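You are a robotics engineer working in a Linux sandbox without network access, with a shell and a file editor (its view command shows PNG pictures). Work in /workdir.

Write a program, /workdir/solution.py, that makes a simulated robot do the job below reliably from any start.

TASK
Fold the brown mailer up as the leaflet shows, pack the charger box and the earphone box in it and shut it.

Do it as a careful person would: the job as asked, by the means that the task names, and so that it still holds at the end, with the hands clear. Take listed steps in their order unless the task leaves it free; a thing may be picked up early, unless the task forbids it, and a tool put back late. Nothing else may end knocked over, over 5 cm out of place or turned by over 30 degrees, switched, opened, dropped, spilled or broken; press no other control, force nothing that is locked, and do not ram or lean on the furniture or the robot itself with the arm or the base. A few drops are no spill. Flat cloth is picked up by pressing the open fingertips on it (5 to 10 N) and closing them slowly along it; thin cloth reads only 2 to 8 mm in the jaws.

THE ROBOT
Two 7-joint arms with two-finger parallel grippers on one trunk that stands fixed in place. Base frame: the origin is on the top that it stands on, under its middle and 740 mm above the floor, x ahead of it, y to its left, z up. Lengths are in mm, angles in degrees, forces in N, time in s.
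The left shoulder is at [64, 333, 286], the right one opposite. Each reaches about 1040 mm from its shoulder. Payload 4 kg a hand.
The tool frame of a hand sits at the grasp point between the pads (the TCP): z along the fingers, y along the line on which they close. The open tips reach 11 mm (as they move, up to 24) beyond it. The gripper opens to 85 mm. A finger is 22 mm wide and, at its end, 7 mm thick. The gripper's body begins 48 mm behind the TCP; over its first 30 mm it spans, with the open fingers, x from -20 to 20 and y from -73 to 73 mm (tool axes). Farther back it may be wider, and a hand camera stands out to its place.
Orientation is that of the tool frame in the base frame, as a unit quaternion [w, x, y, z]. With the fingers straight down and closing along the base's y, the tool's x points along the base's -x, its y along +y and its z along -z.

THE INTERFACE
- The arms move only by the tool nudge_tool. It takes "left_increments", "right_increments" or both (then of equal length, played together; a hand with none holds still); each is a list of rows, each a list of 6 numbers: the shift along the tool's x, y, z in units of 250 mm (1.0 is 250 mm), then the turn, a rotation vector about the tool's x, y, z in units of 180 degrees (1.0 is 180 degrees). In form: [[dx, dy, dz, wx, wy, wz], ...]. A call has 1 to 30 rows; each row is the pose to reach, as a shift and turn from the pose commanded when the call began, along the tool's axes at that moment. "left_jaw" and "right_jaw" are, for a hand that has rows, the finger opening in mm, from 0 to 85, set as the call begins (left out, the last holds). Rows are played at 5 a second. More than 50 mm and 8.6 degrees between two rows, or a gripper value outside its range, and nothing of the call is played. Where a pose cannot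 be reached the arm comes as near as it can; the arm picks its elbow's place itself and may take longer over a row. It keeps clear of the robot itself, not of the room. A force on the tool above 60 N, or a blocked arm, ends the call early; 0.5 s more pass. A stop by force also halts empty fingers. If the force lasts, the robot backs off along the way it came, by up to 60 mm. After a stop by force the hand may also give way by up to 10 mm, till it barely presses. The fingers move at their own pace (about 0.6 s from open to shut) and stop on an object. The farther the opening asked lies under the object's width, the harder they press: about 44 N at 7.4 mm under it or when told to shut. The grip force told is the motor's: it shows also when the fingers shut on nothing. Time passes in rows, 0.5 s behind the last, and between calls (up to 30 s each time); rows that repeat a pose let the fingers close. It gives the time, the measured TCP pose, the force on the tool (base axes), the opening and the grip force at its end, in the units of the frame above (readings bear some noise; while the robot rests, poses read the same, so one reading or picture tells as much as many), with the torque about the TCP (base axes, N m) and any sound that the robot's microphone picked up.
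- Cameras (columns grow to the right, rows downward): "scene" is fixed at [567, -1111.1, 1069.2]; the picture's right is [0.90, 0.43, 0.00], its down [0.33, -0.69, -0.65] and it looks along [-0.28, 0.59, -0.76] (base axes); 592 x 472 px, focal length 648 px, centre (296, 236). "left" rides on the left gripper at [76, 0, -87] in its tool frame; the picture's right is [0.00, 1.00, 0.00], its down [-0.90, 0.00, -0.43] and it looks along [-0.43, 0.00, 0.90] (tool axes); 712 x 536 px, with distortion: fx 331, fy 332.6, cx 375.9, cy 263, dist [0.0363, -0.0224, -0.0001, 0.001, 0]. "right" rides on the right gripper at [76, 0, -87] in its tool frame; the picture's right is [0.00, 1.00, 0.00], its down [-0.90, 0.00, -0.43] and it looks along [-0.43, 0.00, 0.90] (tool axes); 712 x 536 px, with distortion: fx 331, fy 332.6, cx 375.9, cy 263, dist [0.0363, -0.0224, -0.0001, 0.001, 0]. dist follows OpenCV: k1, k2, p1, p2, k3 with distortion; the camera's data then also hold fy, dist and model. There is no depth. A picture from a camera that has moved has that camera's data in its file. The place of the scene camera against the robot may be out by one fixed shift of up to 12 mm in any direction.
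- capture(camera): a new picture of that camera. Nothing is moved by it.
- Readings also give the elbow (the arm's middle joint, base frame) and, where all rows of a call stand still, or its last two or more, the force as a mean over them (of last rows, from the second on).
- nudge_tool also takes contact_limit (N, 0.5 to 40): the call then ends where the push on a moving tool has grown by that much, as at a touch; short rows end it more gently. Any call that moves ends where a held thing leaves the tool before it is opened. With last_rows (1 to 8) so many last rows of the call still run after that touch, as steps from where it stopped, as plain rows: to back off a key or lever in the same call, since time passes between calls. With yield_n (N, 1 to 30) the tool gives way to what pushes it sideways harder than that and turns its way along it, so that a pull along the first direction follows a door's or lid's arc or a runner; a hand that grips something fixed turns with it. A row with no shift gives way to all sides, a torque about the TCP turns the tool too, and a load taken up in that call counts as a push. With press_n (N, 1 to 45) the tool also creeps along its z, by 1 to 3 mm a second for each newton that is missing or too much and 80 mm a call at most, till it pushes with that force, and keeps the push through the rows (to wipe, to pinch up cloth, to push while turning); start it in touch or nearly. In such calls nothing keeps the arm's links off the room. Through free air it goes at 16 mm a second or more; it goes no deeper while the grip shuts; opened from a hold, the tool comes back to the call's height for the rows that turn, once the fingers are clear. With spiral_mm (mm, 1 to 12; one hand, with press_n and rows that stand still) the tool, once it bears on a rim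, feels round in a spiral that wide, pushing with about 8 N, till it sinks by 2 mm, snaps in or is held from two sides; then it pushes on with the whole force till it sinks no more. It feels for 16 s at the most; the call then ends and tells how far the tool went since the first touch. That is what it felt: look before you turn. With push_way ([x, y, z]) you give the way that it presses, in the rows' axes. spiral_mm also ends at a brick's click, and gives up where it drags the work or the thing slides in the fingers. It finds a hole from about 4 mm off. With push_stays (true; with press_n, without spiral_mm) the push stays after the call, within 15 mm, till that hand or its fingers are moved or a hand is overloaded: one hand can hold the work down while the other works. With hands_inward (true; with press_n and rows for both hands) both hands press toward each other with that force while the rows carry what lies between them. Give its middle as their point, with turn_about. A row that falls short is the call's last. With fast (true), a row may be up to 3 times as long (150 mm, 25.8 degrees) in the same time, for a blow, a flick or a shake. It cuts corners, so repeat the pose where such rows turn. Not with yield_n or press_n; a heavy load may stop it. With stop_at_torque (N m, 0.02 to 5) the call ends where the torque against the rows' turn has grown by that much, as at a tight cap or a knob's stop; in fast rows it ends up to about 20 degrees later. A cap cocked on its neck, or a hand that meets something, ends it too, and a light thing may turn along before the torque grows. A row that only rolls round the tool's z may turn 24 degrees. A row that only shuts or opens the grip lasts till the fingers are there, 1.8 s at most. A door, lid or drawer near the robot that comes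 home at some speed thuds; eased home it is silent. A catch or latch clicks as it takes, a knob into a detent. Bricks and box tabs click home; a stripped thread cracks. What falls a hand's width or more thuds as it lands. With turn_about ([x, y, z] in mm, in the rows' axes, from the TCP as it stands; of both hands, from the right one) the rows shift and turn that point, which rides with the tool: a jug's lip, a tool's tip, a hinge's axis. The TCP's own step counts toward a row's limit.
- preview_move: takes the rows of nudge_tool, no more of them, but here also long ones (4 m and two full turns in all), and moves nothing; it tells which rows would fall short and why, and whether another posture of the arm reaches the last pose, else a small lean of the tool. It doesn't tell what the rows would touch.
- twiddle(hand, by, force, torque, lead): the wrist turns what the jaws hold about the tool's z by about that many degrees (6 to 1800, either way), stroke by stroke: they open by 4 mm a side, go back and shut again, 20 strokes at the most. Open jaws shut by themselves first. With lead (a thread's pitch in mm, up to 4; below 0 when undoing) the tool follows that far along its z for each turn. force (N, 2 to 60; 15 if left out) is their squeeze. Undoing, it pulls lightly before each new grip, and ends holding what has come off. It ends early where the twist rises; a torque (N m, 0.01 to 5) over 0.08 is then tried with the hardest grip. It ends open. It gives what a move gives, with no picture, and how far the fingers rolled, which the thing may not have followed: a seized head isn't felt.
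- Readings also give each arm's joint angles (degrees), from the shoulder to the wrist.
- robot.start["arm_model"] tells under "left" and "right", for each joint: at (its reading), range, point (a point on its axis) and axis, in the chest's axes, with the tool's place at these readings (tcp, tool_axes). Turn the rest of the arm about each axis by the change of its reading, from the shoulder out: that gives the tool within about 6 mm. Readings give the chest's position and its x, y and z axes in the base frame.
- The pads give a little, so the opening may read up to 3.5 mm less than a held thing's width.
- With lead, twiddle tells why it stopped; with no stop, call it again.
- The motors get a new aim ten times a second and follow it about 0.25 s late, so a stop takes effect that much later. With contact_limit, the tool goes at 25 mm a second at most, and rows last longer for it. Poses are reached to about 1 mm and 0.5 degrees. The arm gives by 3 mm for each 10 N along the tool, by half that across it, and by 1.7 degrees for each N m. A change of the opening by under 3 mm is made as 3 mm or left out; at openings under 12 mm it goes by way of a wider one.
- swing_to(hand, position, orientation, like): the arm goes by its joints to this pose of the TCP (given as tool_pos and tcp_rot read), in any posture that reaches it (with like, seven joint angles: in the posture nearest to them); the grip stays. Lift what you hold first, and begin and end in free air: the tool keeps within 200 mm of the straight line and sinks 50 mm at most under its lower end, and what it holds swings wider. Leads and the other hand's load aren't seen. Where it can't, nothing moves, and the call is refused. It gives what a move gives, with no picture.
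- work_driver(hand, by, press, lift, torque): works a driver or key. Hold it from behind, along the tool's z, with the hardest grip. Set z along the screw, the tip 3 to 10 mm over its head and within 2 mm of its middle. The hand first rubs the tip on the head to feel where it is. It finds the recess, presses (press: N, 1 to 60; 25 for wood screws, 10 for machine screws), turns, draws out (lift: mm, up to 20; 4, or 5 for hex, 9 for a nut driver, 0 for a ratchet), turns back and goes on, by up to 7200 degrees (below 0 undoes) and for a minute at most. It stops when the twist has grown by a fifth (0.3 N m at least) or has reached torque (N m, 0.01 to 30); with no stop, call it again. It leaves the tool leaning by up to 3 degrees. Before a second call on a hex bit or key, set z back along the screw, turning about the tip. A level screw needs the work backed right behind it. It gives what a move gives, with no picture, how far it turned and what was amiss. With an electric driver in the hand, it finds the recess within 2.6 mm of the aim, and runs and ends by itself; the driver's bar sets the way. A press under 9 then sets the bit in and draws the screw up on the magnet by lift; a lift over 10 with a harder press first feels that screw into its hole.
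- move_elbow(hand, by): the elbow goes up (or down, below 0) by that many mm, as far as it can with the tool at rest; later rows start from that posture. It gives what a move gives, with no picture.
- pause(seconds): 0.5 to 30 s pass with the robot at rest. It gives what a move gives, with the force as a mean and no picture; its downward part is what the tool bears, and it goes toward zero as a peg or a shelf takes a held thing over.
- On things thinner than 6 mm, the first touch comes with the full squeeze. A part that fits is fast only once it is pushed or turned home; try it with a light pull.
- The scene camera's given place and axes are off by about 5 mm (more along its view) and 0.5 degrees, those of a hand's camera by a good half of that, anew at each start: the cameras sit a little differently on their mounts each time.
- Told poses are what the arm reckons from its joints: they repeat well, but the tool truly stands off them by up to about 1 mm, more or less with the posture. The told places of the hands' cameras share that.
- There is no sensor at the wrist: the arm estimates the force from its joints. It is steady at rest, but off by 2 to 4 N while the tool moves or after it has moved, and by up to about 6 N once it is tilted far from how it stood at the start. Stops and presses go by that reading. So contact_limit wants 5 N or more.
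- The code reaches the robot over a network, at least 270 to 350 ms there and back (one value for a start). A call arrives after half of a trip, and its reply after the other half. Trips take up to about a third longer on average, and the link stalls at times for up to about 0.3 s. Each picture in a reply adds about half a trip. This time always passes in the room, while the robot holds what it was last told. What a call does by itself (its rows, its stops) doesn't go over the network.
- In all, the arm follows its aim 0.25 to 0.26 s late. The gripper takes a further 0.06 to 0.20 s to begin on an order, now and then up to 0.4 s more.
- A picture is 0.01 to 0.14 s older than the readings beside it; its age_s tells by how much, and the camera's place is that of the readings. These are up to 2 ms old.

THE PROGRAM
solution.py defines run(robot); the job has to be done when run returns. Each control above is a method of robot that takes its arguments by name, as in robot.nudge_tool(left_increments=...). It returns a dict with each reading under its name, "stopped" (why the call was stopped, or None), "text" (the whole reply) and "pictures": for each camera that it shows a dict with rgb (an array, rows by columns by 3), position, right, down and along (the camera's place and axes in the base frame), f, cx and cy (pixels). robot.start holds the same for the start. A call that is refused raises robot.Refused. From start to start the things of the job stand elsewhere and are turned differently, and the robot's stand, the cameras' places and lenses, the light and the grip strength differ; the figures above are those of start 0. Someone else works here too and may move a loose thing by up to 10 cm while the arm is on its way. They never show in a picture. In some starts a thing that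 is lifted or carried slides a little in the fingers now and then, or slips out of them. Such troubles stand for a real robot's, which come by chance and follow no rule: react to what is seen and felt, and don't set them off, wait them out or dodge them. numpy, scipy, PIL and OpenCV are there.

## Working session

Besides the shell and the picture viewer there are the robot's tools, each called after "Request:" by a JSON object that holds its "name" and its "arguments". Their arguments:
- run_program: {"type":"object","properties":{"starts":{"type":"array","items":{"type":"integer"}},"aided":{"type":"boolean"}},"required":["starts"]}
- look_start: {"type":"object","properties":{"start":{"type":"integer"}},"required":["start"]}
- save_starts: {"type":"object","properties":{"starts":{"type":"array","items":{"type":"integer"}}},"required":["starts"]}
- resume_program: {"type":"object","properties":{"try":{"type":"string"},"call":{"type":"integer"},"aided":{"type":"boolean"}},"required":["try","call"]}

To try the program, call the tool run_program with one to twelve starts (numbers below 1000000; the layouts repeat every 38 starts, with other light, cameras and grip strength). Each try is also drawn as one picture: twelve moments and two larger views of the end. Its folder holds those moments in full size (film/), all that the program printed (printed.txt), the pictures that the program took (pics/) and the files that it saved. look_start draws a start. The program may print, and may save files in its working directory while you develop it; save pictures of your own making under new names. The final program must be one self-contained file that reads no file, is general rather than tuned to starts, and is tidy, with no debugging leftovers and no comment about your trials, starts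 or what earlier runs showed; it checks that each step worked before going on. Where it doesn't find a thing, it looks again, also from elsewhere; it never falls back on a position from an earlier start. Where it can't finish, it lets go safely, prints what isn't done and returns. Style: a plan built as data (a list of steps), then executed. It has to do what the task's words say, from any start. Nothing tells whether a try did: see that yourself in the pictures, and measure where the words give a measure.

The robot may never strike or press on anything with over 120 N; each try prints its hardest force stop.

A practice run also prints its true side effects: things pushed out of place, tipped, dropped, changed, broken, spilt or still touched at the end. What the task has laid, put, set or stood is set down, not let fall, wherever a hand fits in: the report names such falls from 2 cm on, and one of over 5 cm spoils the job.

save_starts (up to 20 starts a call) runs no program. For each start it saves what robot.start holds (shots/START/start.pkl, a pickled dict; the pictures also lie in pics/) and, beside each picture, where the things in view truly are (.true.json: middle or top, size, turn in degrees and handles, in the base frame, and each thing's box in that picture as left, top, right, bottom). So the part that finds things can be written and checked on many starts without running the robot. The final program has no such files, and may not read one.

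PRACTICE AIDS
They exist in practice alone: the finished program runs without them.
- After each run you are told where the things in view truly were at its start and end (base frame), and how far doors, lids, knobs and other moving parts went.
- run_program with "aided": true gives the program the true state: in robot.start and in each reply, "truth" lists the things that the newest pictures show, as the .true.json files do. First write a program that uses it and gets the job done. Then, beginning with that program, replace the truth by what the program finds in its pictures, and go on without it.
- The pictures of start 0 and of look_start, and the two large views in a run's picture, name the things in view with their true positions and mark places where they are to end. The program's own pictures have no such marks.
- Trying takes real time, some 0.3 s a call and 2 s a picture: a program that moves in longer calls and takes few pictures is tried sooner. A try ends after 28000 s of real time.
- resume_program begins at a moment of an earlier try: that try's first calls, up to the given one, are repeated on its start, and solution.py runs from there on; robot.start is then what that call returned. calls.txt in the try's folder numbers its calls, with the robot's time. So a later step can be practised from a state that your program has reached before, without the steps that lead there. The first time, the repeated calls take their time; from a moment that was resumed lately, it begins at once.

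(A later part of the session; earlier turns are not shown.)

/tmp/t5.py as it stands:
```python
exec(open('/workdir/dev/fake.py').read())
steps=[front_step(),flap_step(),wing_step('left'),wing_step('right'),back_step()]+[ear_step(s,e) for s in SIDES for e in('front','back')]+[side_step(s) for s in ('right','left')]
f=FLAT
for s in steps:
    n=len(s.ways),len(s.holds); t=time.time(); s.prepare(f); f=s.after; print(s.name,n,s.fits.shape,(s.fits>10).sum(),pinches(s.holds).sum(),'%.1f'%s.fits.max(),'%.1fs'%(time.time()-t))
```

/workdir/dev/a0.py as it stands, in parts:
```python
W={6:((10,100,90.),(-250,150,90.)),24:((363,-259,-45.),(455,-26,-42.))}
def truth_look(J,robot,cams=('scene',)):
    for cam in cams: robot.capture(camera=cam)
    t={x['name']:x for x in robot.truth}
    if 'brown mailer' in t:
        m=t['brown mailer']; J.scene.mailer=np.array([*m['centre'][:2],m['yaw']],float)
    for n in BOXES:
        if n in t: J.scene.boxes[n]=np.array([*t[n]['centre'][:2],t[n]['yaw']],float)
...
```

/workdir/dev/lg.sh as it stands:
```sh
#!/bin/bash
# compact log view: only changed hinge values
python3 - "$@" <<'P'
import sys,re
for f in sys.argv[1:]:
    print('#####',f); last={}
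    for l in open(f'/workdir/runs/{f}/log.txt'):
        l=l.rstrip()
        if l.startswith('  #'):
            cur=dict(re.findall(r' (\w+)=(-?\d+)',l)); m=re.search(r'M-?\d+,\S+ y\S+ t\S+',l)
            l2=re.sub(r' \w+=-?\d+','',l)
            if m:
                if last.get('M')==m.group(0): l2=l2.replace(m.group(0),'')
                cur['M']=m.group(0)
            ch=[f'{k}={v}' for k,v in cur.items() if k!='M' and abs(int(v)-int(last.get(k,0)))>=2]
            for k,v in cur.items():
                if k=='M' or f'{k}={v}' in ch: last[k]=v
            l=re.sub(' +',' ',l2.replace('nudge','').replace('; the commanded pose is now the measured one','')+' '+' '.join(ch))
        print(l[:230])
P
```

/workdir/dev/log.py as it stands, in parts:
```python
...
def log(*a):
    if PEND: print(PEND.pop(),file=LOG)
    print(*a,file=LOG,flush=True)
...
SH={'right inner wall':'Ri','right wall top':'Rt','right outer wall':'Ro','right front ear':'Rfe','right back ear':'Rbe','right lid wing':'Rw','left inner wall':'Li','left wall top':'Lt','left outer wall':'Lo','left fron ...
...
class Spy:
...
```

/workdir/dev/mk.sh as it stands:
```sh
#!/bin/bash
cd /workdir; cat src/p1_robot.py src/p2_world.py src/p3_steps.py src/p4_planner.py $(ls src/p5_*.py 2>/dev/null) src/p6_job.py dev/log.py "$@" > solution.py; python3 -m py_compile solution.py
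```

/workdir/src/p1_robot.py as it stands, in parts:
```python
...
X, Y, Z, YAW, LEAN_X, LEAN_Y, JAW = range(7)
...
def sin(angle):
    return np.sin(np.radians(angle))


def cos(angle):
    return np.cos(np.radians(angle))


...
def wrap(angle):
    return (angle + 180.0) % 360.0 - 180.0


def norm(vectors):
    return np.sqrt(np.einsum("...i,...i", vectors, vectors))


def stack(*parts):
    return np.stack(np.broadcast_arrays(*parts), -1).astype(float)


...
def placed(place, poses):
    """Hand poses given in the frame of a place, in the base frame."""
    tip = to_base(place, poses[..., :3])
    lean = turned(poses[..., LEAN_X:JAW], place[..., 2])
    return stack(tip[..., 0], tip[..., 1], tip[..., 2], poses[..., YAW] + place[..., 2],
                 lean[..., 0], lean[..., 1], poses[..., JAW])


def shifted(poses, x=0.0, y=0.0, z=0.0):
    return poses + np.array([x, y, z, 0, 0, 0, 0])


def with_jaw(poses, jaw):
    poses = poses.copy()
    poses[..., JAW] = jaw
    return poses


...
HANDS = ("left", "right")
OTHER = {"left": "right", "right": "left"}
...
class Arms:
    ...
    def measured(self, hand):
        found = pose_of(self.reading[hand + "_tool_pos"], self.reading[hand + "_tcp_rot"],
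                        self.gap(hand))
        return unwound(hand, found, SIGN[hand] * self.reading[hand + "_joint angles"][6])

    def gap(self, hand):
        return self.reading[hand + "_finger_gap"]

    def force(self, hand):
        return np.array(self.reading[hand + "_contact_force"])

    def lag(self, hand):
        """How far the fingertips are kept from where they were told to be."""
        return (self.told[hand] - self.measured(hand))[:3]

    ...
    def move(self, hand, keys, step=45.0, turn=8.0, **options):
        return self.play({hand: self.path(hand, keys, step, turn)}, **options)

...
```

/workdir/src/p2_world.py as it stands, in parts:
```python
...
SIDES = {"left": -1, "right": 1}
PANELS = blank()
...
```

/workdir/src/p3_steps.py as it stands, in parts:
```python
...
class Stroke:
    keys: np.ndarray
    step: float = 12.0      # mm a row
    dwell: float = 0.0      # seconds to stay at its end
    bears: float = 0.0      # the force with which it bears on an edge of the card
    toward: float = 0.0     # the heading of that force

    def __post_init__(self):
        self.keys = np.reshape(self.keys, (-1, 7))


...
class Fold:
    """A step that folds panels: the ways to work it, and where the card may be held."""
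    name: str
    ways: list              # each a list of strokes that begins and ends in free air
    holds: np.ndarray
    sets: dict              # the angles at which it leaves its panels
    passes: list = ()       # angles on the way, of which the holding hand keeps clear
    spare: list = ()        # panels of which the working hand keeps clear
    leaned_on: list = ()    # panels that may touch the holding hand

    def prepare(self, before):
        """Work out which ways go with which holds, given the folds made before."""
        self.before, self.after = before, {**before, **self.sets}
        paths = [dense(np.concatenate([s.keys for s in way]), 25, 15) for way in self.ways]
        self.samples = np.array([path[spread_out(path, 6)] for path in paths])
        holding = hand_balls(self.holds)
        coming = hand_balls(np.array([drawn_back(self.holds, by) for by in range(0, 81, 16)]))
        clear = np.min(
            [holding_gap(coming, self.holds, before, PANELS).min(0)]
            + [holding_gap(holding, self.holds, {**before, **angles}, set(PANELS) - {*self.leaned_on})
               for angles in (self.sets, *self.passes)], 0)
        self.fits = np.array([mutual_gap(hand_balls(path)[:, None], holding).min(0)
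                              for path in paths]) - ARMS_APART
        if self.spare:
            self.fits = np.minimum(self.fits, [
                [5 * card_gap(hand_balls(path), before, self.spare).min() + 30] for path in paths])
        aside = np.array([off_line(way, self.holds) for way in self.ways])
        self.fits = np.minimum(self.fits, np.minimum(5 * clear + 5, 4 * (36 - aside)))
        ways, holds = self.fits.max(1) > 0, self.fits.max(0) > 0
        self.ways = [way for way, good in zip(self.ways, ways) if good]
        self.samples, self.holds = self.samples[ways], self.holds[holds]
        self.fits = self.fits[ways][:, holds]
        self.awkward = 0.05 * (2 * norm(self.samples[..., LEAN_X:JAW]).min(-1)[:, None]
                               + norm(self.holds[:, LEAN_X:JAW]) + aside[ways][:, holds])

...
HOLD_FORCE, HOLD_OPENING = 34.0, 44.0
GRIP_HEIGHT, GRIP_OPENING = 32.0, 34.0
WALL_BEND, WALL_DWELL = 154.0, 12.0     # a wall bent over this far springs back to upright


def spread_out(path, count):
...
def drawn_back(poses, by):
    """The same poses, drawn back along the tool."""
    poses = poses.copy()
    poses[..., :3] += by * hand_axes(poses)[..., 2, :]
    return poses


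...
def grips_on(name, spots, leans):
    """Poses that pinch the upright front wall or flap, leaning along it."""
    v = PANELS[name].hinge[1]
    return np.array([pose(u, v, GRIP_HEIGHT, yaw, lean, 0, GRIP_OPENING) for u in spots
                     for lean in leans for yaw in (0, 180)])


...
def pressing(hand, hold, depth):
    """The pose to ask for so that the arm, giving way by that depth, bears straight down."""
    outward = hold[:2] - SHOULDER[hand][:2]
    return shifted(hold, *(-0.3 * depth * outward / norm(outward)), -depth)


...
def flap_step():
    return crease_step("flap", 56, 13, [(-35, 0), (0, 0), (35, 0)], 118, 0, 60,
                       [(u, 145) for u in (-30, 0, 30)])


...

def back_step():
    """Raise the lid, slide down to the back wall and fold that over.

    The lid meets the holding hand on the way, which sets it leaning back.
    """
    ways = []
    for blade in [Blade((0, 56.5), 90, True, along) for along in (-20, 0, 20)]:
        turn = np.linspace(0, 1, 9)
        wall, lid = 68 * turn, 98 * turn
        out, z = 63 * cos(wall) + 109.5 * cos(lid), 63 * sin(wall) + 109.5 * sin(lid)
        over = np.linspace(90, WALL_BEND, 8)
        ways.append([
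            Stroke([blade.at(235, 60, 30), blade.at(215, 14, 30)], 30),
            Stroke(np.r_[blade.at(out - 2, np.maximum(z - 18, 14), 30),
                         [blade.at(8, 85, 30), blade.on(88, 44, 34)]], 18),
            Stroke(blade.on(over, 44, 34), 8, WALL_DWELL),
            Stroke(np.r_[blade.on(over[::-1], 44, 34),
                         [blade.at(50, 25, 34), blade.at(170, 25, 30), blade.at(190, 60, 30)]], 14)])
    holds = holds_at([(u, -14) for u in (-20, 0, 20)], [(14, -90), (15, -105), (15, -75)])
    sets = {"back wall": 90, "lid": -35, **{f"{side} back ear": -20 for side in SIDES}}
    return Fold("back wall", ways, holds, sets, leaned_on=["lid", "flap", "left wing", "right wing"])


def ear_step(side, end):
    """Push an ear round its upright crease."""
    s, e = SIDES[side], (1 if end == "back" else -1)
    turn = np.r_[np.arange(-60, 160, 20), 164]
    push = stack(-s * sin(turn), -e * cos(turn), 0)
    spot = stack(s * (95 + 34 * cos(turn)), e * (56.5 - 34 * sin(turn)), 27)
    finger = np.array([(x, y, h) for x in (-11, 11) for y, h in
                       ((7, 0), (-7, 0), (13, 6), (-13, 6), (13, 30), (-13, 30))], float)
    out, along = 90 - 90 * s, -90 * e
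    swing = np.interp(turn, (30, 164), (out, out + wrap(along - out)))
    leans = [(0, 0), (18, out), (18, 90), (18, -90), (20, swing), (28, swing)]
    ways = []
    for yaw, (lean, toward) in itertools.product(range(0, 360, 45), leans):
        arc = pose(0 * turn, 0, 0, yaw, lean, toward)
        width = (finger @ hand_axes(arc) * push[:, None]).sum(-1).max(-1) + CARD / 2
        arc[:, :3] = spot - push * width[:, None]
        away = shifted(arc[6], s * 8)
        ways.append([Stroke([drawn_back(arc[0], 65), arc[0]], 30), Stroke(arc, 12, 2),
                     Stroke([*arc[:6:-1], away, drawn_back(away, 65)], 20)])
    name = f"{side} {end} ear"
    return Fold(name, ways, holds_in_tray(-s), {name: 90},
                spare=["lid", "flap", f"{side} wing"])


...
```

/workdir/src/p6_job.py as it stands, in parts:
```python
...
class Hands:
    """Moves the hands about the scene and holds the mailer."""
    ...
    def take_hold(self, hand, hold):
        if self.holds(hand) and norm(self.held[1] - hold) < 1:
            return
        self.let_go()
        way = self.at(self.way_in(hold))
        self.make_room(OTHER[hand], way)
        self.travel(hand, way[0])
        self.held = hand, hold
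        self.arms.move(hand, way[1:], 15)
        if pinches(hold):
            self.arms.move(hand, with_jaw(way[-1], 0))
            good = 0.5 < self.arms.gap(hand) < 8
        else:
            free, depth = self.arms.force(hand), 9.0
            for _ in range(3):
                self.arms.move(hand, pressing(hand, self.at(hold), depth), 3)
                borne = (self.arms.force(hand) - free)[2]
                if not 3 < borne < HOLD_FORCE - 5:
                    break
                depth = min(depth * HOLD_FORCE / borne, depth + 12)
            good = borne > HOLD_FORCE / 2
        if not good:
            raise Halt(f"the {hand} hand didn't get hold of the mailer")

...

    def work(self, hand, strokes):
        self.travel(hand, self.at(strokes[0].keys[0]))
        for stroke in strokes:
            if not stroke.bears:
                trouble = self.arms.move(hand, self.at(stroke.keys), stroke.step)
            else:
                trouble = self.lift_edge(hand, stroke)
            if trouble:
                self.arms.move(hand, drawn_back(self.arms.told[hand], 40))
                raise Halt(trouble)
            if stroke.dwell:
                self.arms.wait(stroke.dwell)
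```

View /workdir/runs/021_start24/film.png

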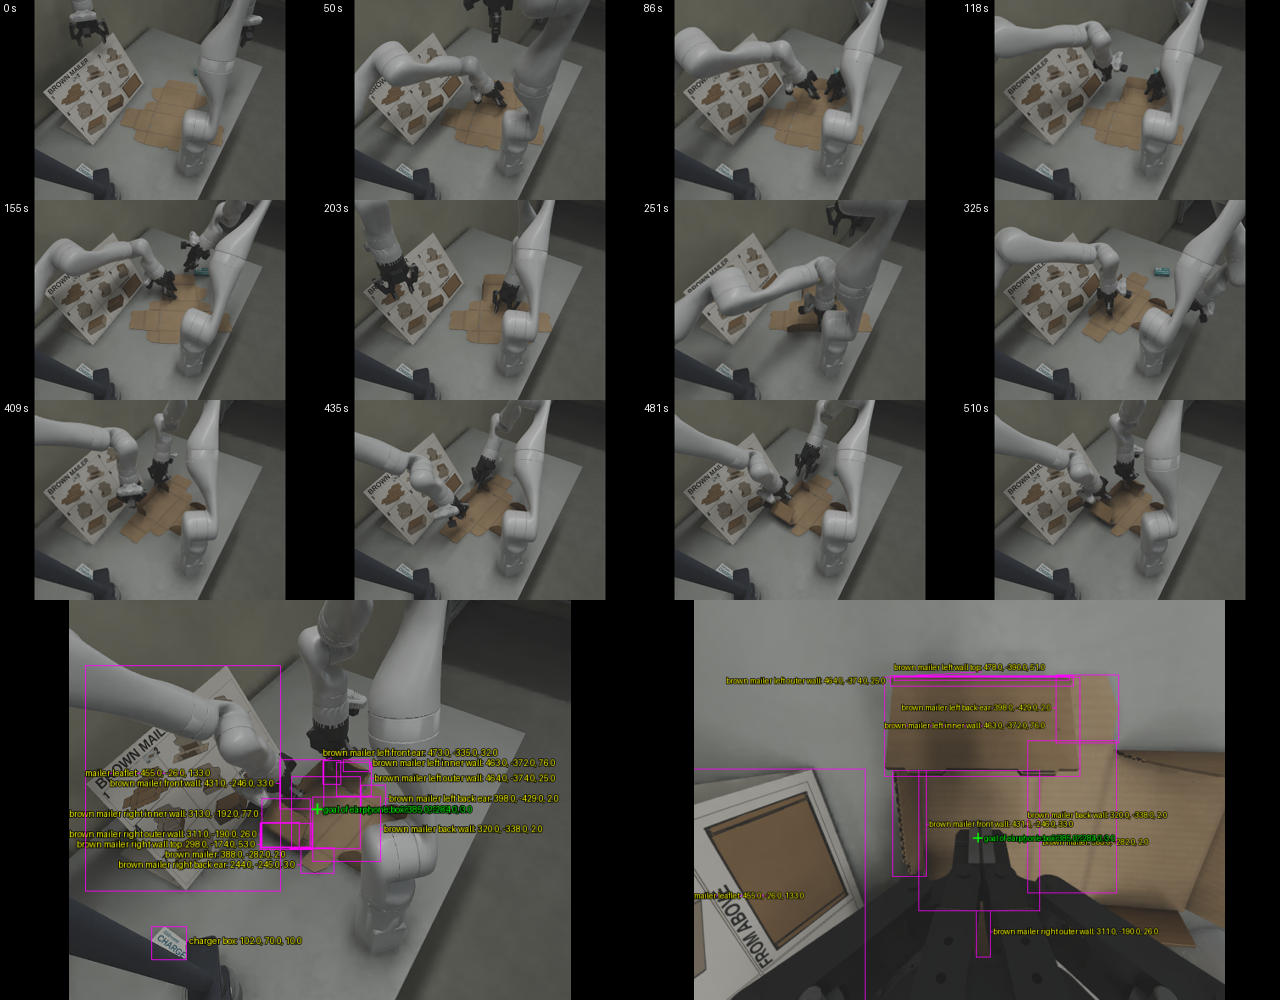

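```bash
cd /workdir; dev/lg.sh 021_start6 | awk '/== right side/,0' | cut -c1-170; dev/lg.sh 021_start24 | awk '/== right side/,0' | cut -c1-170
```

```text
== right side
 room 22.300877236341492 right hold [-52.  -56.5  32.  180.  -36.   -0.   34. ] way [251.  -0.  -1. 180.   0.   0.   0.]
 work
 #179 458s R18 g0.0 l[0 2 0] r[0 -1 0] lag[0.2 0.2 1.6] 
 #180 459s move_ l[0 2 0] r[0 -1 0] right hand out of reach, approached as far as the arm can: row 1 
 #181 461s R3 g0.0 l[0 2 0] r[-1 -1 1] 
 #182 463s R6 g0.0 l[0 1 0] r[0 -3 3] 
 #183 468s R20 g0.0 l[-1 6 0] r[0 -6 0] M310,243,2 y-90 t0 lag[-0.9 3.1 0.2] Ri=15 Ro=4 Rt=22
   edge beyond -3.1 [ 0.9 -3.1 -0.2]
 #184 469s R3 g0.0 l[0 2 -1] r[0 -1 0] M311,241,2 y-90 t0 lag[ 0.2 -2.9 -0.1] Rt=5
 #185 472s R8 g0.0 l[0 4 0] r[0 -4 0] M311,242,2 y-90 t0 lag[ 0.2 1.4 -0. ] 
 #186 478s R30 g0.0 l[0 2 -1] r[-1 -4 7] M311,241,2 y-90 t0 Rfe=89 Ro=75 Rt=89
 #187 481s R8 g0.0 l[0 -5 -1] r[-1 7 0] M310,237,2 y-91 t0 lag[ 1.4 -5.6 -2.5] Ri=94 Ro=89 Rt=76
 #188 482s pause l[0 -5 -1] r[-1 6 0] 
 #189 484s R5 g0.0 l[0 1 -2] r[0 -1 0] M311,241,2 y-90 t0 Rfe=86 Ri=51 Ro=46 Rt=46
== left side
 room 26.515725499042034 left hold [ 52.  -56.5  32.    0.   12.    0.   34. ] way [-251.    0.   -1.  180.    0.    0.    0.]
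 #192 486s L1 g34.1 l[0 1 -2] r[0 -1 0] F=88
 #193 488s L5 g34.1 l[0 2 -1] r[0 -1 0] 
 #194 493s R19 g34.1 l[0 2 -1] r[0 -2 -1] 
 #195 496s R9 g34.1 l[0 2 -1] r[0 -1 0] 
 #196 497s R5 g34.1 l[0 2 -1] r[0 -1 0] 
 #197 499s R1 g2.9 l[0 2 -1] r[0 -1 0] 
 work
 #200 502s L8 g0.0 l[0 2 0] r[0 -1 0] 
 #201 504s L3 g0.0 l[0 2 0] r[0 -1 0] lag[-1.1 0.8 0.6] 
 #202 506s L6 g0.0 l[-1 4 3] r[0 -1 0] lag[-1.6 -0.2 -1.3] 
 #203 510s L20 g0.0 l[-1 7 0] r[-1 -7 1] M311,238,2 y-90 t0 lag[-2. -3.9 -0.1] F=90 Li=14 Lo=8 Lt=15
   edge beyond -3.9 [2.  3.9 0.1]
 #204 512s L3 g0.0 l[0 0 0] r[0 -2 0] M312,241,2 y-90 t0 lag[1.1 2. 0.5] 
 #205 514s L8 g0.0 l[0 4 0] r[-1 -2 0] M311,240,2 y-90 t0 
 #206 521s L30 g0.0 l[0 2 0] r[0 -2 0] M312,241,2 y-90 t0 Li=2 Lt=9
 #207 524s L8 g0.0 l[0 0 0] r[0 -1 0] 
 #208 525s pause l[0 0 0] r[0 -1 0] 
 #209 527s L5 g0.0 l[0 1 -2] r[0 -1 0] 
== right side
 room 29.64618710306197 left hold [-52.  -56.5  32.  180.  -36.   -0.   34. ] way [251.  -0.  -1. 180.   0.   0.   0.]
 #177 428s R1 g33.9 l[0 -1 0] r[0 -2 -2] M388,-281,2 y130 t0 lag[-1.7 0.3 -5.2] F=87
 #178 430s R5 g33.9 l[0 -1 0] r[0 0 -3] 
 #179 432s R3 g33.9 l[0 -1 0] r[1 0 0] 
 #180 433s R5 g33.9 l[0 -1 0] r[2 0 0] lag[1.1 0.5 1. ] Lfe=93
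 #181 435s R1 g2.8 l[0 -1 0] r[2 0 0] M387,-282,2 y130 t0 F=90
 work
 #184 440s L18 g0.0 l[-1 0 0] r[0 0 -1] 
 #185 442s L3 g0.0 l[-1 0 1] r[0 0 -1] 
 #186 444s L6 g0.0 l[-2 1 2] r[0 0 0] 
 #187 449s L20 g0.0 l[-4 2 1] r[3 -3 -1] M390,-285,2 y130 t0 lag[-2.3 3.4 0.6] Ri=16 Rt=31
   edge beyond 4.0 [ 2.3 -3.4 -0.6]
 #188 450s L4 g0.0 l[0 -1 0] r[0 0 -1] M388,-282,2 y130 t0 lag[-1.4 1.3 0. ] Ri=2 Rt=10
 #189 453s L8 g0.0 l[0 0 -1] r[1 0 -1] 
 #190 460s L30 g0.0 l[-2 -1 1] r[1 0 -2] Ri=12 Ro=82 Rt=92
 #191 462s L8 g0.0 l[8 -10 2] r[-6 6 0] M384,-276,2 y129 t0 lag[-7. 5.3 -5.8] Ri=68 Ro=89
 #192 464s pause l[8 -10 3] r[-6 7 0] 
 #193 465s L5 g0.0 l[-1 -1 -2] r[-1 0 -2] M388,-282,2 y130 t0 Ri=36 Ro=48 Rt=51
== left side
 room 28.978779127512194 right hold [ 25.  -56.5  32.    0.   24.    0.   34. ] way [-251.    0.   -1.  180.    0.    0.    0.]
 #196 468s R1 g33.9 l[-1 -1 -1] r[-1 0 -2] F=87
 #197 470s R5 g33.9 l[-1 -1 -1] r[0 1 -3] lag[0.3 1.4 0.7] 
 #198 474s L20 g33.9 l[-1 0 0] r[0 1 -3] 
 #199 477s L8 g33.9 l[-1 0 -1] r[0 1 -3] 
 #200 479s L5 g33.9 l[0 0 0] r[0 1 -3] 
 #201 480s L1 g2.8 l[0 0 0] r[0 1 -3] F=89
 work
 #204 484s R8 g0.0 l[0 -1 0] r[0 -1 0] lag[0.4 0.3 1.7] 
 #205 485s R3 g0.0 l[0 -2 0] r[0 0 1] 
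 #206 487s R6 g0.0 l[0 -2 0] r[1 -3 0] lag[ 0.5 1.1 -1.1] 
 #207 492s R20 g0.0 l[-1 2 1] r[1 -5 0] M387,-280,2 y130 t0 lag[ 2.8 -1.5 -0.6] Li=14 Lt=31
   edge beyond 3.0 [-2.8  1.5  0.6]
 #208 494s R4 g0.0 l[0 -1 0] r[-1 -1 0] M388,-282,2 y130 t0 lag[ 0.1 -1.7 0.4] Lt=10
 #209 496s R8 g0.0 l[0 0 0] r[1 -1 -2] 
 #210 503s R30 g0.0 l[0 0 0] r[0 -2 4] M387,-282,2 y130 t0 Lo=80 Lt=91
 #211 505s R8 g0.0 l[6 -10 0] r[-11 13 11] M392,-287,2 y131 t0 lag[ 4.2 -6.4 -4.4] Lfe=89 Li=74 Lo=89 Lt=89
 #212 507s pause l[7 -10 0] r[-10 12 11] 
 #213 509s R5 g0.0 l[0 -1 0] r[-1 0 0] M388,-282,2 y130 t0 Li=40 Lo=47 Lt=49
```

```bash
cd /workdir; python3 - <<'E'
import re
p='src/p3_steps.py'; s=open(p).read()
a=s.index('def back_step():'); b=s.index('def ear_step(')
s=s[:a]+'''def flap_grips(wall, lid, lean, along, yaw, jaw=0.0):
    """Poses that pinch the flap, with the back wall and the lid at these angles to the table."""
    crease = stack(0, 56.5 + 63 * cos(wall) + 109.5 * cos(lid), 1.5 + 63 * sin(wall) + 109.5 * sin(lid))
    keys = stack(*np.moveaxis(crease, -1, 0), yaw, along, lean, jaw)
    keys[..., :3] += (GRIP_HEIGHT - 6) * stack(0, sin(lean), cos(lean))
    return keys


def back_step():
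    """Push the flap toward the floor: back wall and lid rise like a tent, and the wall goes over.

    That also bends the lid back, out of the way of what follows.
    """
    wall = np.array([0, 20, 32, 45, 65, 90, 110, 130, WALL_BEND])
    lid = np.array([0, -11.3, -17.7, -24, -26, -12, 3, 19, WALL_BEND - LID_BEND])
    ways = []
    for along, yaw in itertools.product((-24, -12, 0, 12, 24), (0, 180)):
        at = lambda wall, lid, lean, jaw=0.0: flap_grips(wall, lid, lean, along, yaw, jaw)
        start, end = at(0, 0, 0, GRIP_OPENING), at(90, 90 - LID_REST, 0, GRIP_OPENING)
        ways.append([Stroke([drawn_back(start, 70), start], 15), Stroke(at(0, 0, 0)),
                     Stroke(at(0, 0, np.array([18, 19]))),
                     Stroke(at(wall, lid, 18), 9, WALL_DWELL, exact=True),
                     Stroke([at(120, 32, 9), with_jaw(end, 0)], 15),
                     Stroke(end), Stroke(drawn_back(end, 70), 20)])
    sets = {"back wall": 90, "lid": -LID_REST, "flap": 65,
            **{f"{side} back ear": -20 for side in SIDES}}
    holds = grips_on("front wall", (-28, 28), (-24, -12, 0, 12, 24))
    return Fold("back wall", ways, holds, sets)


'''+s[b:]
s=s.replace('''    toward: float = 0.0     # the heading of that force
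''','''    toward: float = 0.0     # the heading of that force
    exact: bool = False     # whether to make up at its end for what the arms give way
''')
s=s.replace("GRIP_HEIGHT, GRIP_OPENING = 32.0, 34.0","GRIP_HEIGHT, GRIP_OPENING = 26.0, 34.0")
s=s.replace("# a wall bent over this far springs back to upright\n","# a wall bent over this far springs back to upright\nLID_BEND, LID_REST = 115.0, 65.0\n")
s=s.replace('[(-35, 0), (0, 0), (35, 0)], 118, 0, 60,','[(-35, 0), (0, 0), (35, 0)], 165, 3, 95,')
s=s.replace('''    leaned_on: list = ()    # panels that may touch the holding hand
''','').replace("set(PANELS) - {*self.leaned_on})","PANELS)")
open(p,'w').write(s)
p='src/p6_job.py'; s=open(p).read()
s=s.replace('''            if stroke.dwell:
                self.arms.wait''','''            if stroke.exact:
                self.make_up(hand, self.at(stroke.keys[-1]))
            if stroke.dwell:
                self.arms.wait''')
s=s.replace('''    def work(self''','''    def make_up(self, hand, goal):
        """Push on till the hand is truly at the goal, which has moved with the holding hand."""
        for _ in range(4):
            miss = (goal - self.arms.measured(hand))[:3] - self.arms.lag(OTHER[hand])
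            log('   miss',miss)
            if norm(miss) < 1.5 or self.arms.move(hand, shifted(self.arms.told[hand], *miss), 8):
                break

    def work(self''')
open(p,'w').write(s)
E
python3 /tmp/t5.py
```

```text
front wall (24, 180) (18, 27) 64 0 25.7 0.8s
flap (36, 180) (30, 33) 83 0 27.7 1.1s
left wing (12, 180) (10, 79) 166 0 58.7 0.4s
right wing (12, 180) (9, 49) 48 0 35.7 0.4s
back wall (10, 20) (10, 20) 200 20 81.5 0.0s
left front ear (48, 140) (34, 50) 353 15 64.1 0.5s
left back ear (48, 140) (7, 22) 37 10 38.0 0.5s
right front ear (48, 140) (32, 32) 195 13 63.7 0.5s
right back ear (48, 140) (7, 9) 22 8 38.0 0.5s
right side (6, 140) (4, 7) 9 7 34.6 0.2s
left side (6, 140) (4, 7) 9 7 34.6 0.2s
```

```bash
cd /workdir; dev/mk.sh dev/a0.py dev/a1.py; echo ok
```

```text
ok
```

Request:
{"name": "run_program", "arguments": {"starts": [24], "aided": true}}

```text
start 24: the program ran to its end; ended at 167 s after 60 calls; force stops 0; side effects: ml box lid is still touched; picture: runs/022_start24/film.png
truly, at the start (base frame, mm): brown mailer middle [256.0, -310.0, 2.0], turned -117.0 degrees; charger box middle [102.0, 70.0, 10.0], turned -137.0 degrees; brown mailer inside top [260.0, -311.0, 3.0], turned -117.0 degrees; earphone box middle [551.0, -562.0, 9.0], turned 72.0 degrees; mailer leaflet middle [455.0, -26.0, 133.0], turned -42.0 degrees; brown mailer right lid wing middle [362.0, -487.0, 2.0], turned to 0.0 degrees (shut 90.0, open 0.0); brown mailer tuck flap middle [485.0, -426.0, 2.0], turned to -0.0 degrees (shut 90.0, open 0.0); brown mailer right back ear middle [279.0, -456.0, 2.0], turned to 0.0 degrees (shut 90.0, open 0.0); brown mailer lid middle [412.0, -389.0, 2.0], turned to -0.0 degrees (shut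 90.0, open 0.0); brown mailer left inner wall middle [346.0, -132.0, 2.0], turned to 0.0 degrees (shut 90.0, open 0.0); brown mailer back wall middle [335.0, -350.0, 2.0], turned to -0.0 degrees (shut 90.0, open 0.0); brown mailer left wall top middle [331.0, -163.0, 2.0], turned to 0.0 degrees (shut 90.0, open 0.0); brown mailer right inner wall middle [166.0, -487.0, 2.0], turned to 0.0 degrees (shut 90.0, open 0.0); brown mailer right wall top middle [181.0, -457.0, 2.0], turned to 0.0 degrees (shut 90.0, open 0.0); brown mailer left back ear middle [388.0, -242.0, 2.0], turned to 0.0 degrees (shut 90.0, open 0.0); brown mailer right outer wall middle [197.0, -426.0, 2.0], turned to -0.0 degrees (shut 90.0, open 0.0)
truly, at the end (base frame, mm): brown mailer middle [323.0, -403.0, 2.0], turned -105.0 degrees; charger box middle [102.0, 70.0, 10.0], turned -137.0 degrees; brown mailer inside top [326.0, -404.0, 3.0], turned -105.0 degrees; earphone box middle [551.0, -562.0, 9.0], turned 72.0 degrees; brown mailer lid middle [491.0, -449.0, 2.0], turned to 0.0 degrees (shut 90.0, open 0.0); brown mailer back wall middle [408.0, -426.0, 2.0], turned to -0.0 degrees (shut 90.0, open 0.0); brown mailer left lid wing middle [514.0, -367.0, 25.0], turned to 95.2 degrees (shut 90.0, open 0.0); brown mailer tuck flap middle [544.0, -463.0, 30.0], turned to 90.0 degrees (shut 90.0, open 0.0); brown mailer left back ear middle [438.0, -310.0, 2.0], turned to 0.3 degrees (shut 90.0, open 0.0); brown mailer right lid wing middle [463.0, -555.0, 2.0], turned to 0.5 degrees (shut 90.0, open 0.0); brown mailer right back ear middle [375.0, -542.0, 2.0], turned to 0.2 degrees (shut 90.0, open 0.0); brown mailer left outer wall middle [356.0, -278.0, 2.0], turned to 0.1 degrees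 (shut 90.0, open 0.0); brown mailer left wall top middle [366.0, -244.0, 2.0], turned to 0.0 degrees (shut 90.0, open 0.0); brown mailer right outer wall middle [289.0, -529.0, 2.0], turned to 0.0 degrees (shut 90.0, open 0.0); brown mailer left inner wall middle [374.0, -211.0, 2.0], turned to 0.0 degrees (shut 90.0, open 0.0); brown mailer front wall middle [238.0, -381.0, 2.0], turned to 0.0 degrees (shut 90.0, open 0.0)
truly, parts that move: brown mailer right lid wing turns from 90 (shut) to 0 (open) degrees: 0 at the start, 0 to 0.5 on the way, 0.5 at the end; brown mailer tuck flap turns from 90 (shut) to 0 (open) degrees: -0 at the start, -0 to 162 on the way, 90 at the end; brown mailer right back ear turns from 90 (shut) to 0 (open) degrees: 0 at the start, 0 to 0.2 on the way, 0.2 at the end; brown mailer lid turns from 90 (shut) to 0 (open) degrees: -0 at the start, -0.1 to 0.1 on the way, 0 at the end; brown mailer left inner wall turns from 90 (shut) to 0 (open) degrees: 0 at the start, 0 to 0 on the way, 0 at the end; brown mailer back wall turns from 90 (shut) to 0 (open) degrees: -0 at the start, -0.1 to -0 on the way, -0 at the end; brown mailer left wall top turns from 90 (shut) to 0 (open) degrees: 0 at the start, 0 to 0 on the way, 0 at the end; brown mailer right inner wall turns from 90 (shut) to 0 (open) degrees: 0 at the start, 0 to 0 on the way, -0 at the end
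HALT right wing the left hand didn't get hold of the mailer
```

```bash
cd /workdir; dev/lg.sh 022_start24 | awk '/== back wall/,/== left front ear/' | cut -c1-170
```

```text
(no output)
```

```bash
cd /workdir; dev/lg.sh 022_start24 | awk '/== left wing/,0' | cut -c1-170 | tail -22
```

```text
 #40 127s L12 g0.0 l[-1 0 -1] r[-2 -3 30] lag[-0.1 -0.5 -1.4] Lw=97
== right wing
 drag right [  0.  228.9  26.  180.   26.    0.   34. ] [ 320. -400. -105.]
 #43 130s R5 g43.7 l[-1 0 -1] r[0 0 -3] M258,-309,2 y-116 t0 stopped in row 3 (right hand): the held thing left the tool 
 #44 132s R6 g43.7 l[-1 0 -1] r[0 0 -3] 
 #45 136s R18 g33.6 l[-1 0 -1] r[0 -1 -1] 
 #46 139s R7 g33.6 l[-1 0 -1] r[0 0 -2] 
 #47 140s move_ l[-1 0 -1] r[0 0 -2] right hand out of reach, approached as far as the arm can: row 1 
 #48 142s R5 g33.6 l[-1 0 -1] r[-1 0 0] 
 #49 144s R1 g2.8 l[-1 0 -1] r[-1 0 0] M259,-311,2 y-116 t0 T=90
 #50 146s R6 g2.8 l[-1 0 -1] r[0 0 -1] M321,-401,2 y-105 t0 
 #51 147s R1 g33.9 l[-1 0 -1] r[0 0 -2] M320,-401,2 y-105 t0 
 #52 149s R6 g33.9 l[-1 0 -1] r[0 0 -4] 
 room 29.173889853658824 right hold [-15. 160.   3. 240. -15. -26.  44.] way [163.9 187.   -1.    0.    0.    0.    0. ]
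 #54 154s L18 g44.5 l[0 -1 0] r[0 0 -4] 
 #55 158s L18 g44.5 l[0 0 0] r[0 0 -4] 
 #56 160s L1 g44.5 l[0 0 0] r[0 0 -4] 
 #57 161s move_ l[0 0 1] r[0 0 -4] left hand out of reach, approached as far as the arm can: row 1 
 #58 163s L5 g44.5 l[0 -1 0] r[0 0 -4] 
 #59 165s L6 g45.1 l[-3 1 11] r[0 0 -4] M322,-403,2 y-105 t0 lag[ -1.3 2.3 -11.5] Lw=95
 #60 167s L5 g44.0 l[0 -1 2] r[0 0 -4] stopped in row 3 (left hand): the held thing left the tool 
HALT the left hand didn't get hold of the mailer
```

```bash
cd /workdir; python3 - <<'E'
p='src/p6_job.py'; s=open(p).read()
s=s.replace('''            free, depth = self.arms.force(hand), 9.0
            for _ in range(3):
                self.arms.move(hand, pressing(hand, self.at(hold), depth), 3)
''','''            free, depth, borne = self.arms.force(hand), 9.0, 0.0
            for _ in range(6):
                if self.arms.move(hand, pressing(hand, self.at(hold), depth), 3):
                    continue
''')
open(p,'w').write(s)
E
dev/mk.sh dev/a0.py dev/a1.py; echo ok
```

```text
ok
```

Request:
{"name": "run_program", "arguments": {"starts": [6,24], "aided": true}}

```text
start 6: the program ran to its end; ended at 276 s after 107 calls; force stops 1, the hardest at 63 N; side effects: ml box front is still touched; ml box flap is still touched; picture: runs/023_start6/film.png
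truly, at the start (base frame, mm): brown mailer middle [224.0, 64.0, 2.0], turned 57.0 degrees; charger box middle [18.0, -229.0, 10.0], turned 14.0 degrees; brown mailer inside top [221.0, 67.0, 3.0], turned 57.0 degrees; earphone box middle [182.0, 334.0, 9.0], turned 122.0 degrees; brown mailer right inner wall middle [332.0, 231.0, 2.0], turned to 0.0 degrees (shut 90.0, open 0.0); brown mailer right wall top middle [314.0, 203.0, 2.0], turned to 0.0 degrees (shut 90.0, open 0.0); brown mailer right outer wall middle [295.0, 173.0, 2.0], turned to -0.0 degrees (shut 90.0, open 0.0); brown mailer front wall middle [297.0, 17.0, 2.0], turned to 0.0 degrees (shut 90.0, open 0.0); brown mailer right front ear middle [362.0, 118.0, 2.0], turned to -0.0 degrees (shut 90.0, open 0.0); brown mailer right back ear middle [216.0, 212.0, 2.0], turned to 0.0 degrees (shut 90.0, open 0.0); brown mailer left front ear middle [231.0, -83.0, 2.0], turned to -0.0 degrees (shut 90.0, open 0.0); brown mailer left outer wall middle [153.0, -45.0, 2.0], turned to -0.0 degrees (shut 90.0, open 0.0); brown mailer right lid wing middle [137.0, 252.0, 2.0], turned to 0.0 degrees (shut 90.0, open 0.0); brown mailer left wall top middle [134.0, -74.0, 2.0], turned to 0.0 degrees (shut 90.0, open 0.0); brown mailer back wall middle [150.0, 112.0, 2.0], turned to -0.0 degrees (shut 90.0, open 0.0); brown mailer left inner wall middle [115.0, -103.0, 2.0], turned to 0.0 degrees (shut 90.0, open 0.0)
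truly, at the end (base frame, mm): brown mailer middle [274.0, -180.0, 16.0], turned -15.0 degrees; charger box middle [18.0, -229.0, 10.0], turned 14.0 degrees; brown mailer inside top [275.0, -177.0, 18.0], turned -15.0 degrees; earphone box middle [182.0, 334.0, 9.0], turned 122.0 degrees; brown mailer tuck flap middle [324.0, 8.0, 158.0], turned to 27.2 degrees (shut 90.0, open 0.0); brown mailer front wall middle [260.0, -231.0, 33.0], turned to 108.3 degrees (shut 90.0, open 0.0); brown mailer right front ear middle [374.0, -267.0, 32.0], turned to -13.0 degrees (shut 90.0, open 0.0); brown mailer lid middle [313.0, -34.0, 90.0], turned to 29.9 degrees (shut 90.0, open 0.0); brown mailer right outer wall middle [399.0, -214.0, 16.0], turned to 0.2 degrees (shut 90.0, open 0.0); brown mailer right lid wing middle [388.0, -71.0, 105.0], turned to 100.7 degrees (shut 90.0, open 0.0); brown mailer left lid wing middle [228.0, -29.0, 105.0], turned to 100.8 degrees (shut 90.0, open 0.0); brown mailer back wall middle [295.0, -98.0, 39.0], turned to 3.8 degrees (shut 90.0, open 0.0); brown mailer right wall top middle [433.0, -223.0, 16.0], turned to -0.0 degrees (shut 90.0, open 0.0); brown mailer left front ear middle [143.0, -206.0, 32.0], turned to -13.0 degrees (shut 90.0, open 0.0); brown mailer right back ear middle [411.0, -130.0, 39.0], turned to 0.1 degrees (shut 90.0, open 0.0); brown mailer left outer wall middle [148.0, -147.0, 16.0], turned to 0.4 degrees (shut 90.0, open 0.0)
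truly, parts that move: brown mailer right inner wall turns from 90 (shut) to 0 (open) degrees: 0 at the start, 0 to 0 on the way, -0 at the end; brown mailer right wall top turns from 90 (shut) to 0 (open) degrees: 0 at the start, 0 to 0 on the way, -0 at the end; brown mailer right outer wall turns from 90 (shut) to 0 (open) degrees: -0 at the start, -0 to 0.2 on the way, 0.2 at the end; brown mailer front wall turns from 90 (shut) to 0 (open) degrees: 0 at the start, 0 to 147 on the way, 108.3 at the end; brown mailer right front ear turns from 90 (shut) to 0 (open) degrees: -0 at the start, -27.9 to -0 on the way, -13 at the end; brown mailer right back ear turns from 90 (shut) to 0 (open) degrees: 0 at the start, 0 to 0.1 on the way, 0.1 at the end; brown mailer left front ear turns from 90 (shut) to 0 (open) degrees: -0 at the start, -27.9 to -0 on the way, -13 at the end; brown mailer left outer wall turns from 90 (shut) to 0 (open) degrees: -0 at the start, -0 to 0.4 on the way, 0.4 at the end
HALT back wall stopped in row 20 (left hand): the force on the tool passed its limit at 63 N (the readings are from after the stop); the commanded pose is now the measured one

start 24: the program ran to its end; ended at 512 s after 220 calls; force stops 0; side effects: ml box front is still touched; picture: runs/023_start24/film.png
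truly, at the start (base frame, mm): brown mailer middle [256.0, -310.0, 2.0], turned -117.0 degrees; charger box middle [102.0, 70.0, 10.0], turned -137.0 degrees; brown mailer inside top [260.0, -311.0, 3.0], turned -117.0 degrees; earphone box middle [551.0, -562.0, 9.0], turned 72.0 degrees; mailer leaflet middle [455.0, -26.0, 133.0], turned -42.0 degrees; brown mailer right lid wing middle [362.0, -487.0, 2.0], turned to 0.0 degrees (shut 90.0, open 0.0); brown mailer tuck flap middle [485.0, -426.0, 2.0], turned to -0.0 degrees (shut 90.0, open 0.0); brown mailer right back ear middle [279.0, -456.0, 2.0], turned to 0.0 degrees (shut 90.0, open 0.0); brown mailer lid middle [412.0, -389.0, 2.0], turned to -0.0 degrees (shut 90.0, open 0.0); brown mailer left inner wall middle [346.0, -132.0, 2.0], turned to 0.0 degrees (shut 90.0, open 0.0); brown mailer back wall middle [335.0, -350.0, 2.0], turned to -0.0 degrees (shut 90.0, open 0.0); brown mailer left wall top middle [331.0, -163.0, 2.0], turned to 0.0 degrees (shut 90.0, open 0.0); brown mailer right inner wall middle [166.0, -487.0, 2.0], turned to 0.0 degrees (shut 90.0, open 0.0); brown mailer right wall top middle [181.0, -457.0, 2.0], turned to 0.0 degrees (shut 90.0, open 0.0); brown mailer left back ear middle [388.0, -242.0, 2.0], turned to 0.0 degrees (shut 90.0, open 0.0); brown mailer right outer wall middle [197.0, -426.0, 2.0], turned to -0.0 degrees (shut 90.0, open 0.0)
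truly, at the end (base frame, mm): brown mailer middle [312.0, -374.0, 2.0], turned 87.0 degrees; charger box middle [102.0, 70.0, 10.0], turned -137.0 degrees; brown mailer inside top [308.0, -374.0, 3.0], turned 87.0 degrees; earphone box middle [551.0, -562.0, 9.0], turned 72.0 degrees; brown mailer right front ear middle [349.0, -281.0, 32.0], turned to 88.6 degrees (shut 90.0, open 0.0); brown mailer front wall middle [368.0, -377.0, 33.0], turned to 89.7 degrees (shut 90.0, open 0.0); brown mailer right inner wall middle [318.0, -256.0, 77.0], turned to 32.8 degrees (shut 90.0, open 0.0); brown mailer right outer wall middle [319.0, -254.0, 25.0], turned to 47.3 degrees (shut 90.0, open 0.0); brown mailer right wall top middle [320.0, -234.0, 51.0], turned to 54.5 degrees (shut 90.0, open 0.0); brown mailer left front ear middle [339.0, -479.0, 32.0], turned to 70.1 degrees (shut 90.0, open 0.0); brown mailer left outer wall middle [304.0, -504.0, 2.0], turned to 0.0 degrees (shut 90.0, open 0.0); brown mailer left lid wing middle [179.0, -449.0, 61.0], turned to 100.5 degrees (shut 90.0, open 0.0); brown mailer left wall top middle [302.0, -538.0, 3.0], turned to 26.5 degrees (shut 90.0, open 0.0); brown mailer back wall middle [224.0, -369.0, 2.0], turned to -0.0 degrees (shut 90.0, open 0.0); brown mailer right back ear middle [232.0, -249.0, 2.0], turned to 0.3 degrees (shut 90.0, open 0.0); brown mailer left back ear middle [218.0, -489.0, 2.0], turned to 0.4 degrees (shut 90.0, open 0.0)
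truly, parts that move: brown mailer right lid wing turns from 90 (shut) to 0 (open) degrees: 0 at the start, 0 to 172 on the way, 100.7 at the end; brown mailer tuck flap turns from 90 (shut) to 0 (open) degrees: -0 at the start, -37.4 to 162.5 on the way, 10.3 at the end; brown mailer right back ear turns from 90 (shut) to 0 (open) degrees: 0 at the start, 0 to 0.4 on the way, 0.3 at the end; brown mailer lid turns from 90 (shut) to 0 (open) degrees: -0 at the start, -0.1 to 108.9 on the way, 58.6 at the end; brown mailer left inner wall turns from 90 (shut) to 0 (open) degrees: 0 at the start, -1.3 to 14.8 on the way, -1.3 at the end; brown mailer back wall turns from 90 (shut) to 0 (open) degrees: -0 at the start, -0.1 to 1.9 on the way, -0 at the end; brown mailer left wall top turns from 90 (shut) to 0 (open) degrees: 0 at the start, 0 to 26.5 on the way, 26.5 at the end; brown mailer right inner wall turns from 90 (shut) to 0 (open) degrees: 0 at the start, 0 to 63.3 on the way, 32.8 at the end
```

```bash
cd /workdir; for k in 6 24; do dev/lg.sh 023_start$k | awk '/== back wall/,/== left front ear/' | cut -c1-170 | awk '/ work/,0'; done
```

```text
 work
 #102 266s L4 g34.1 l[-1 1 0] r[0 -1 0] 
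 #103 268s L6 g34.1 l[0 0 0] r[0 -1 0] 
 #104 269s L1 g2.9 l[1 0 0] r[0 0 0] 
 #105 271s L4 g2.9 l[-1 -2 0] r[0 -1 0] T=71
 #106 275s L25 g3.3 l[0 4 2] r[0 -5 3] M273,-181,2 y-15 t0 stopped in row 20 (left hand): the force on the tool passed its limit at 63 N (the readings are from after the 
 #107 276s L1 g3.3 l[0 0 -3] r[-1 0 0] M274,-180,16 y-15 t14 lag[0.7 2. 0.9] B=3 F=108 Lid=29 T=27
HALT stopped in row 20 (left hand): the force on the tool passed its limit at 63 N (the readings are from after the stop); the commanded pose is now the measured one
 work
 #100 252s L18 g33.9 l[0 -1 1] r[0 0 0] 
 #101 254s L6 g33.9 l[0 0 0] r[0 0 0] 
 #102 256s L1 g2.8 l[0 0 0] r[0 -1 0] M282,-444,2 y-45 t0 
 #103 257s L4 g3.6 l[1 -3 0] r[-1 1 -1] M282,-443,2 y-45 t0 T=71
 #104 263s L25 g3.1 l[1 0 6] r[-2 -3 0] M283,-445,2 y-47 t0 lag[-2.8 2.2 -6.8] Lid=107 T=-35
   miss [-3.8  1.3 -6.5]
 #105 264s L1 g3.6 l[2 -2 13] r[0 -3 0] M283,-444,2 y-46 t0 lag[ -5.7 3.3 -12.9] 
   miss [-2.5  1.7 -6.1]
 #106 265s L1 g3.6 l[4 -4 18] r[0 -2 0] lag[ -7.8 4.9 -18.8] 
   miss [-2.   1.5 -5.9]
 #107 266s L1 g3.6 l[6 -5 22] r[-2 -2 0] lag[ -9.5 6.4 -24.5] T=-37
   miss [-1.8  1.6 -5.6]
 #108 267s L1 g3.6 l[6 -4 28] r[-1 -2 0] lag[-11.2 8.2 -29.9] 
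 #109 280s pause l[6 -3 27] r[-3 -1 0] 
 #110 282s L7 g3.1 l[0 -1 -2] r[0 0 0] M283,-443,3 y-45 t2 F=91 Lid=67 T=18
 #111 284s L1 g33.9 l[0 0 -1] r[0 0 0] M282,-443,2 y-45 t0 F=89 T=13
 #112 285s L4 g33.9 l[0 -2 0] r[0 0 0] Lid=62 T=9
== left front ear
```

```bash
cd /workdir; grep -E '#10[4-7] ' runs/023_start6/log.txt | cut -c1-220;  grep -E '#10[2-4] ' runs/023_start24/log.txt | cut -c1-220; grep -h -o 'lid turns from[^;]*' -r runs/*/printed.txt | sort | uniq | head; grep -n -E '^(10[4-7])\b' runs/023_start6/calls.txt | cut -c1-200
```

```text
  #104 269s nudge L1 g2.9 l[1 0 0] r[0 0 0] M280,-159,2 y-15 t0 F=89 Lfe=-13 Lw=100 Rfe=-13 Rw=100 T=90  
  #105 271s nudge L4 g2.9 l[-1 -2 0] r[0 -1 0] M280,-159,2 y-15 t0 F=90 Lfe=-13 Lw=100 Rfe=-13 Rw=100 T=71  
  #106 275s nudge L25 g3.3 l[0 4 2] r[0 -5 3] M273,-181,2 y-15 t0 F=94 Lfe=-13 Lid=55 Lw=100 Rfe=-13 Rw=100 T=20 stopped in row 20 (left hand): the force on the tool passed its limit at 63 N (the readings are from after 
  #107 276s nudge L1 g3.3 l[0 0 -3] r[-1 0 0] M274,-180,16 y-15 t14 B=3 F=108 Lfe=-13 Lid=29 Lw=100 Rfe=-13 Rw=100 T=27   lag[0.7 2.  0.9]
  #102 256s nudge L1 g2.8 l[0 0 0] r[0 -1 0] M282,-444,2 y-45 t0 F=89 Lfe=-13 Lw=100 Rfe=-13 T=90  
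  #103 257s nudge L4 g3.6 l[1 -3 0] r[-1 1 -1] M282,-443,2 y-45 t0 F=89 Lfe=-13 Lw=100 Rfe=-13 T=71  
  #104 263s nudge L25 g3.1 l[1 0 6] r[-2 -3 0] M283,-445,2 y-47 t0 F=89 Lfe=-13 Lid=107 Lw=100 Rfe=-13 T=-35   lag[-2.8  2.2 -6.8]
104:104 268.9 s nudge_tool
105:105 270.6 s nudge_tool
106:106 275.3 s nudge_tool
107:107 276.3 s nudge_tool
```

```bash
cd /workdir; grep -A1 '== back wall' runs/023_start24/log.txt | head -0; grep -E '^ room' runs/023_start24/log.txt | sed -n 5p; cat >> dev/a0.py <<'E'
def attach(robot,k):
    robot=Spy(robot); J=Hands(robot); sc=J.scene; a=J.arms
    sc.table,sc.leaflet=map(np.array,W[k])
    for h in HANDS:
        if a.gap(h)<8: a.told[h][JAW]=0
    truth_look(J,robot,('scene','left','right'))
    return robot,J,sc,a
def hinges(robot,*names):
    log('     ',{SH[x['name'][13:]]:round(x['now'],1) for x in robot.truth if SH.get(x['name'][13:]) in names})
E
cat > dev/a2.py <<'E'
def run(robot):
    robot,J,sc,a=attach(robot,24)
    h='left'; loc=placed(np.r_[0,0,-sc.mailer[2]],a.told[h]); yaw=round(wrap(loc[YAW])/180)*180; along=loc[LEAN_X]
    at=lambda w,l,lean: J.at(flap_grips(np.array(w,float),np.array(l,float),lean,along,yaw))
    for lean in(15,30,42):
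        a.move(h,at(0,0,lean)); hinges(robot,'B','Lid','T')
    a.move(h,at(0,0,20))
    for w in(10,25,45,65,85):
        a.move(h,at([w-10,w],[w-10,w],20),9); hinges(robot,'B','Lid','T')
    for w in(65,45,25,10,0):
        a.move(h,at([w+10,w],[w+10,w],20),9); hinges(robot,'B','Lid','T')
    for w,l in((20,-11.3),(32,-17.7),(45,-24)):
        s=a.move(h,at(w,l,20),5); hinges(robot,'B','Lid','T')
        if s or norm(a.force(h))>25: break
E
dev/mk.sh dev/a0.py dev/a2.py
```

```text
 room 30.447627263220873 left hold [ 28.  -56.5  26.    0.   12.    0.   34. ] way [  0.  229.   21.5   0.  -24.    0.    0. ]
```

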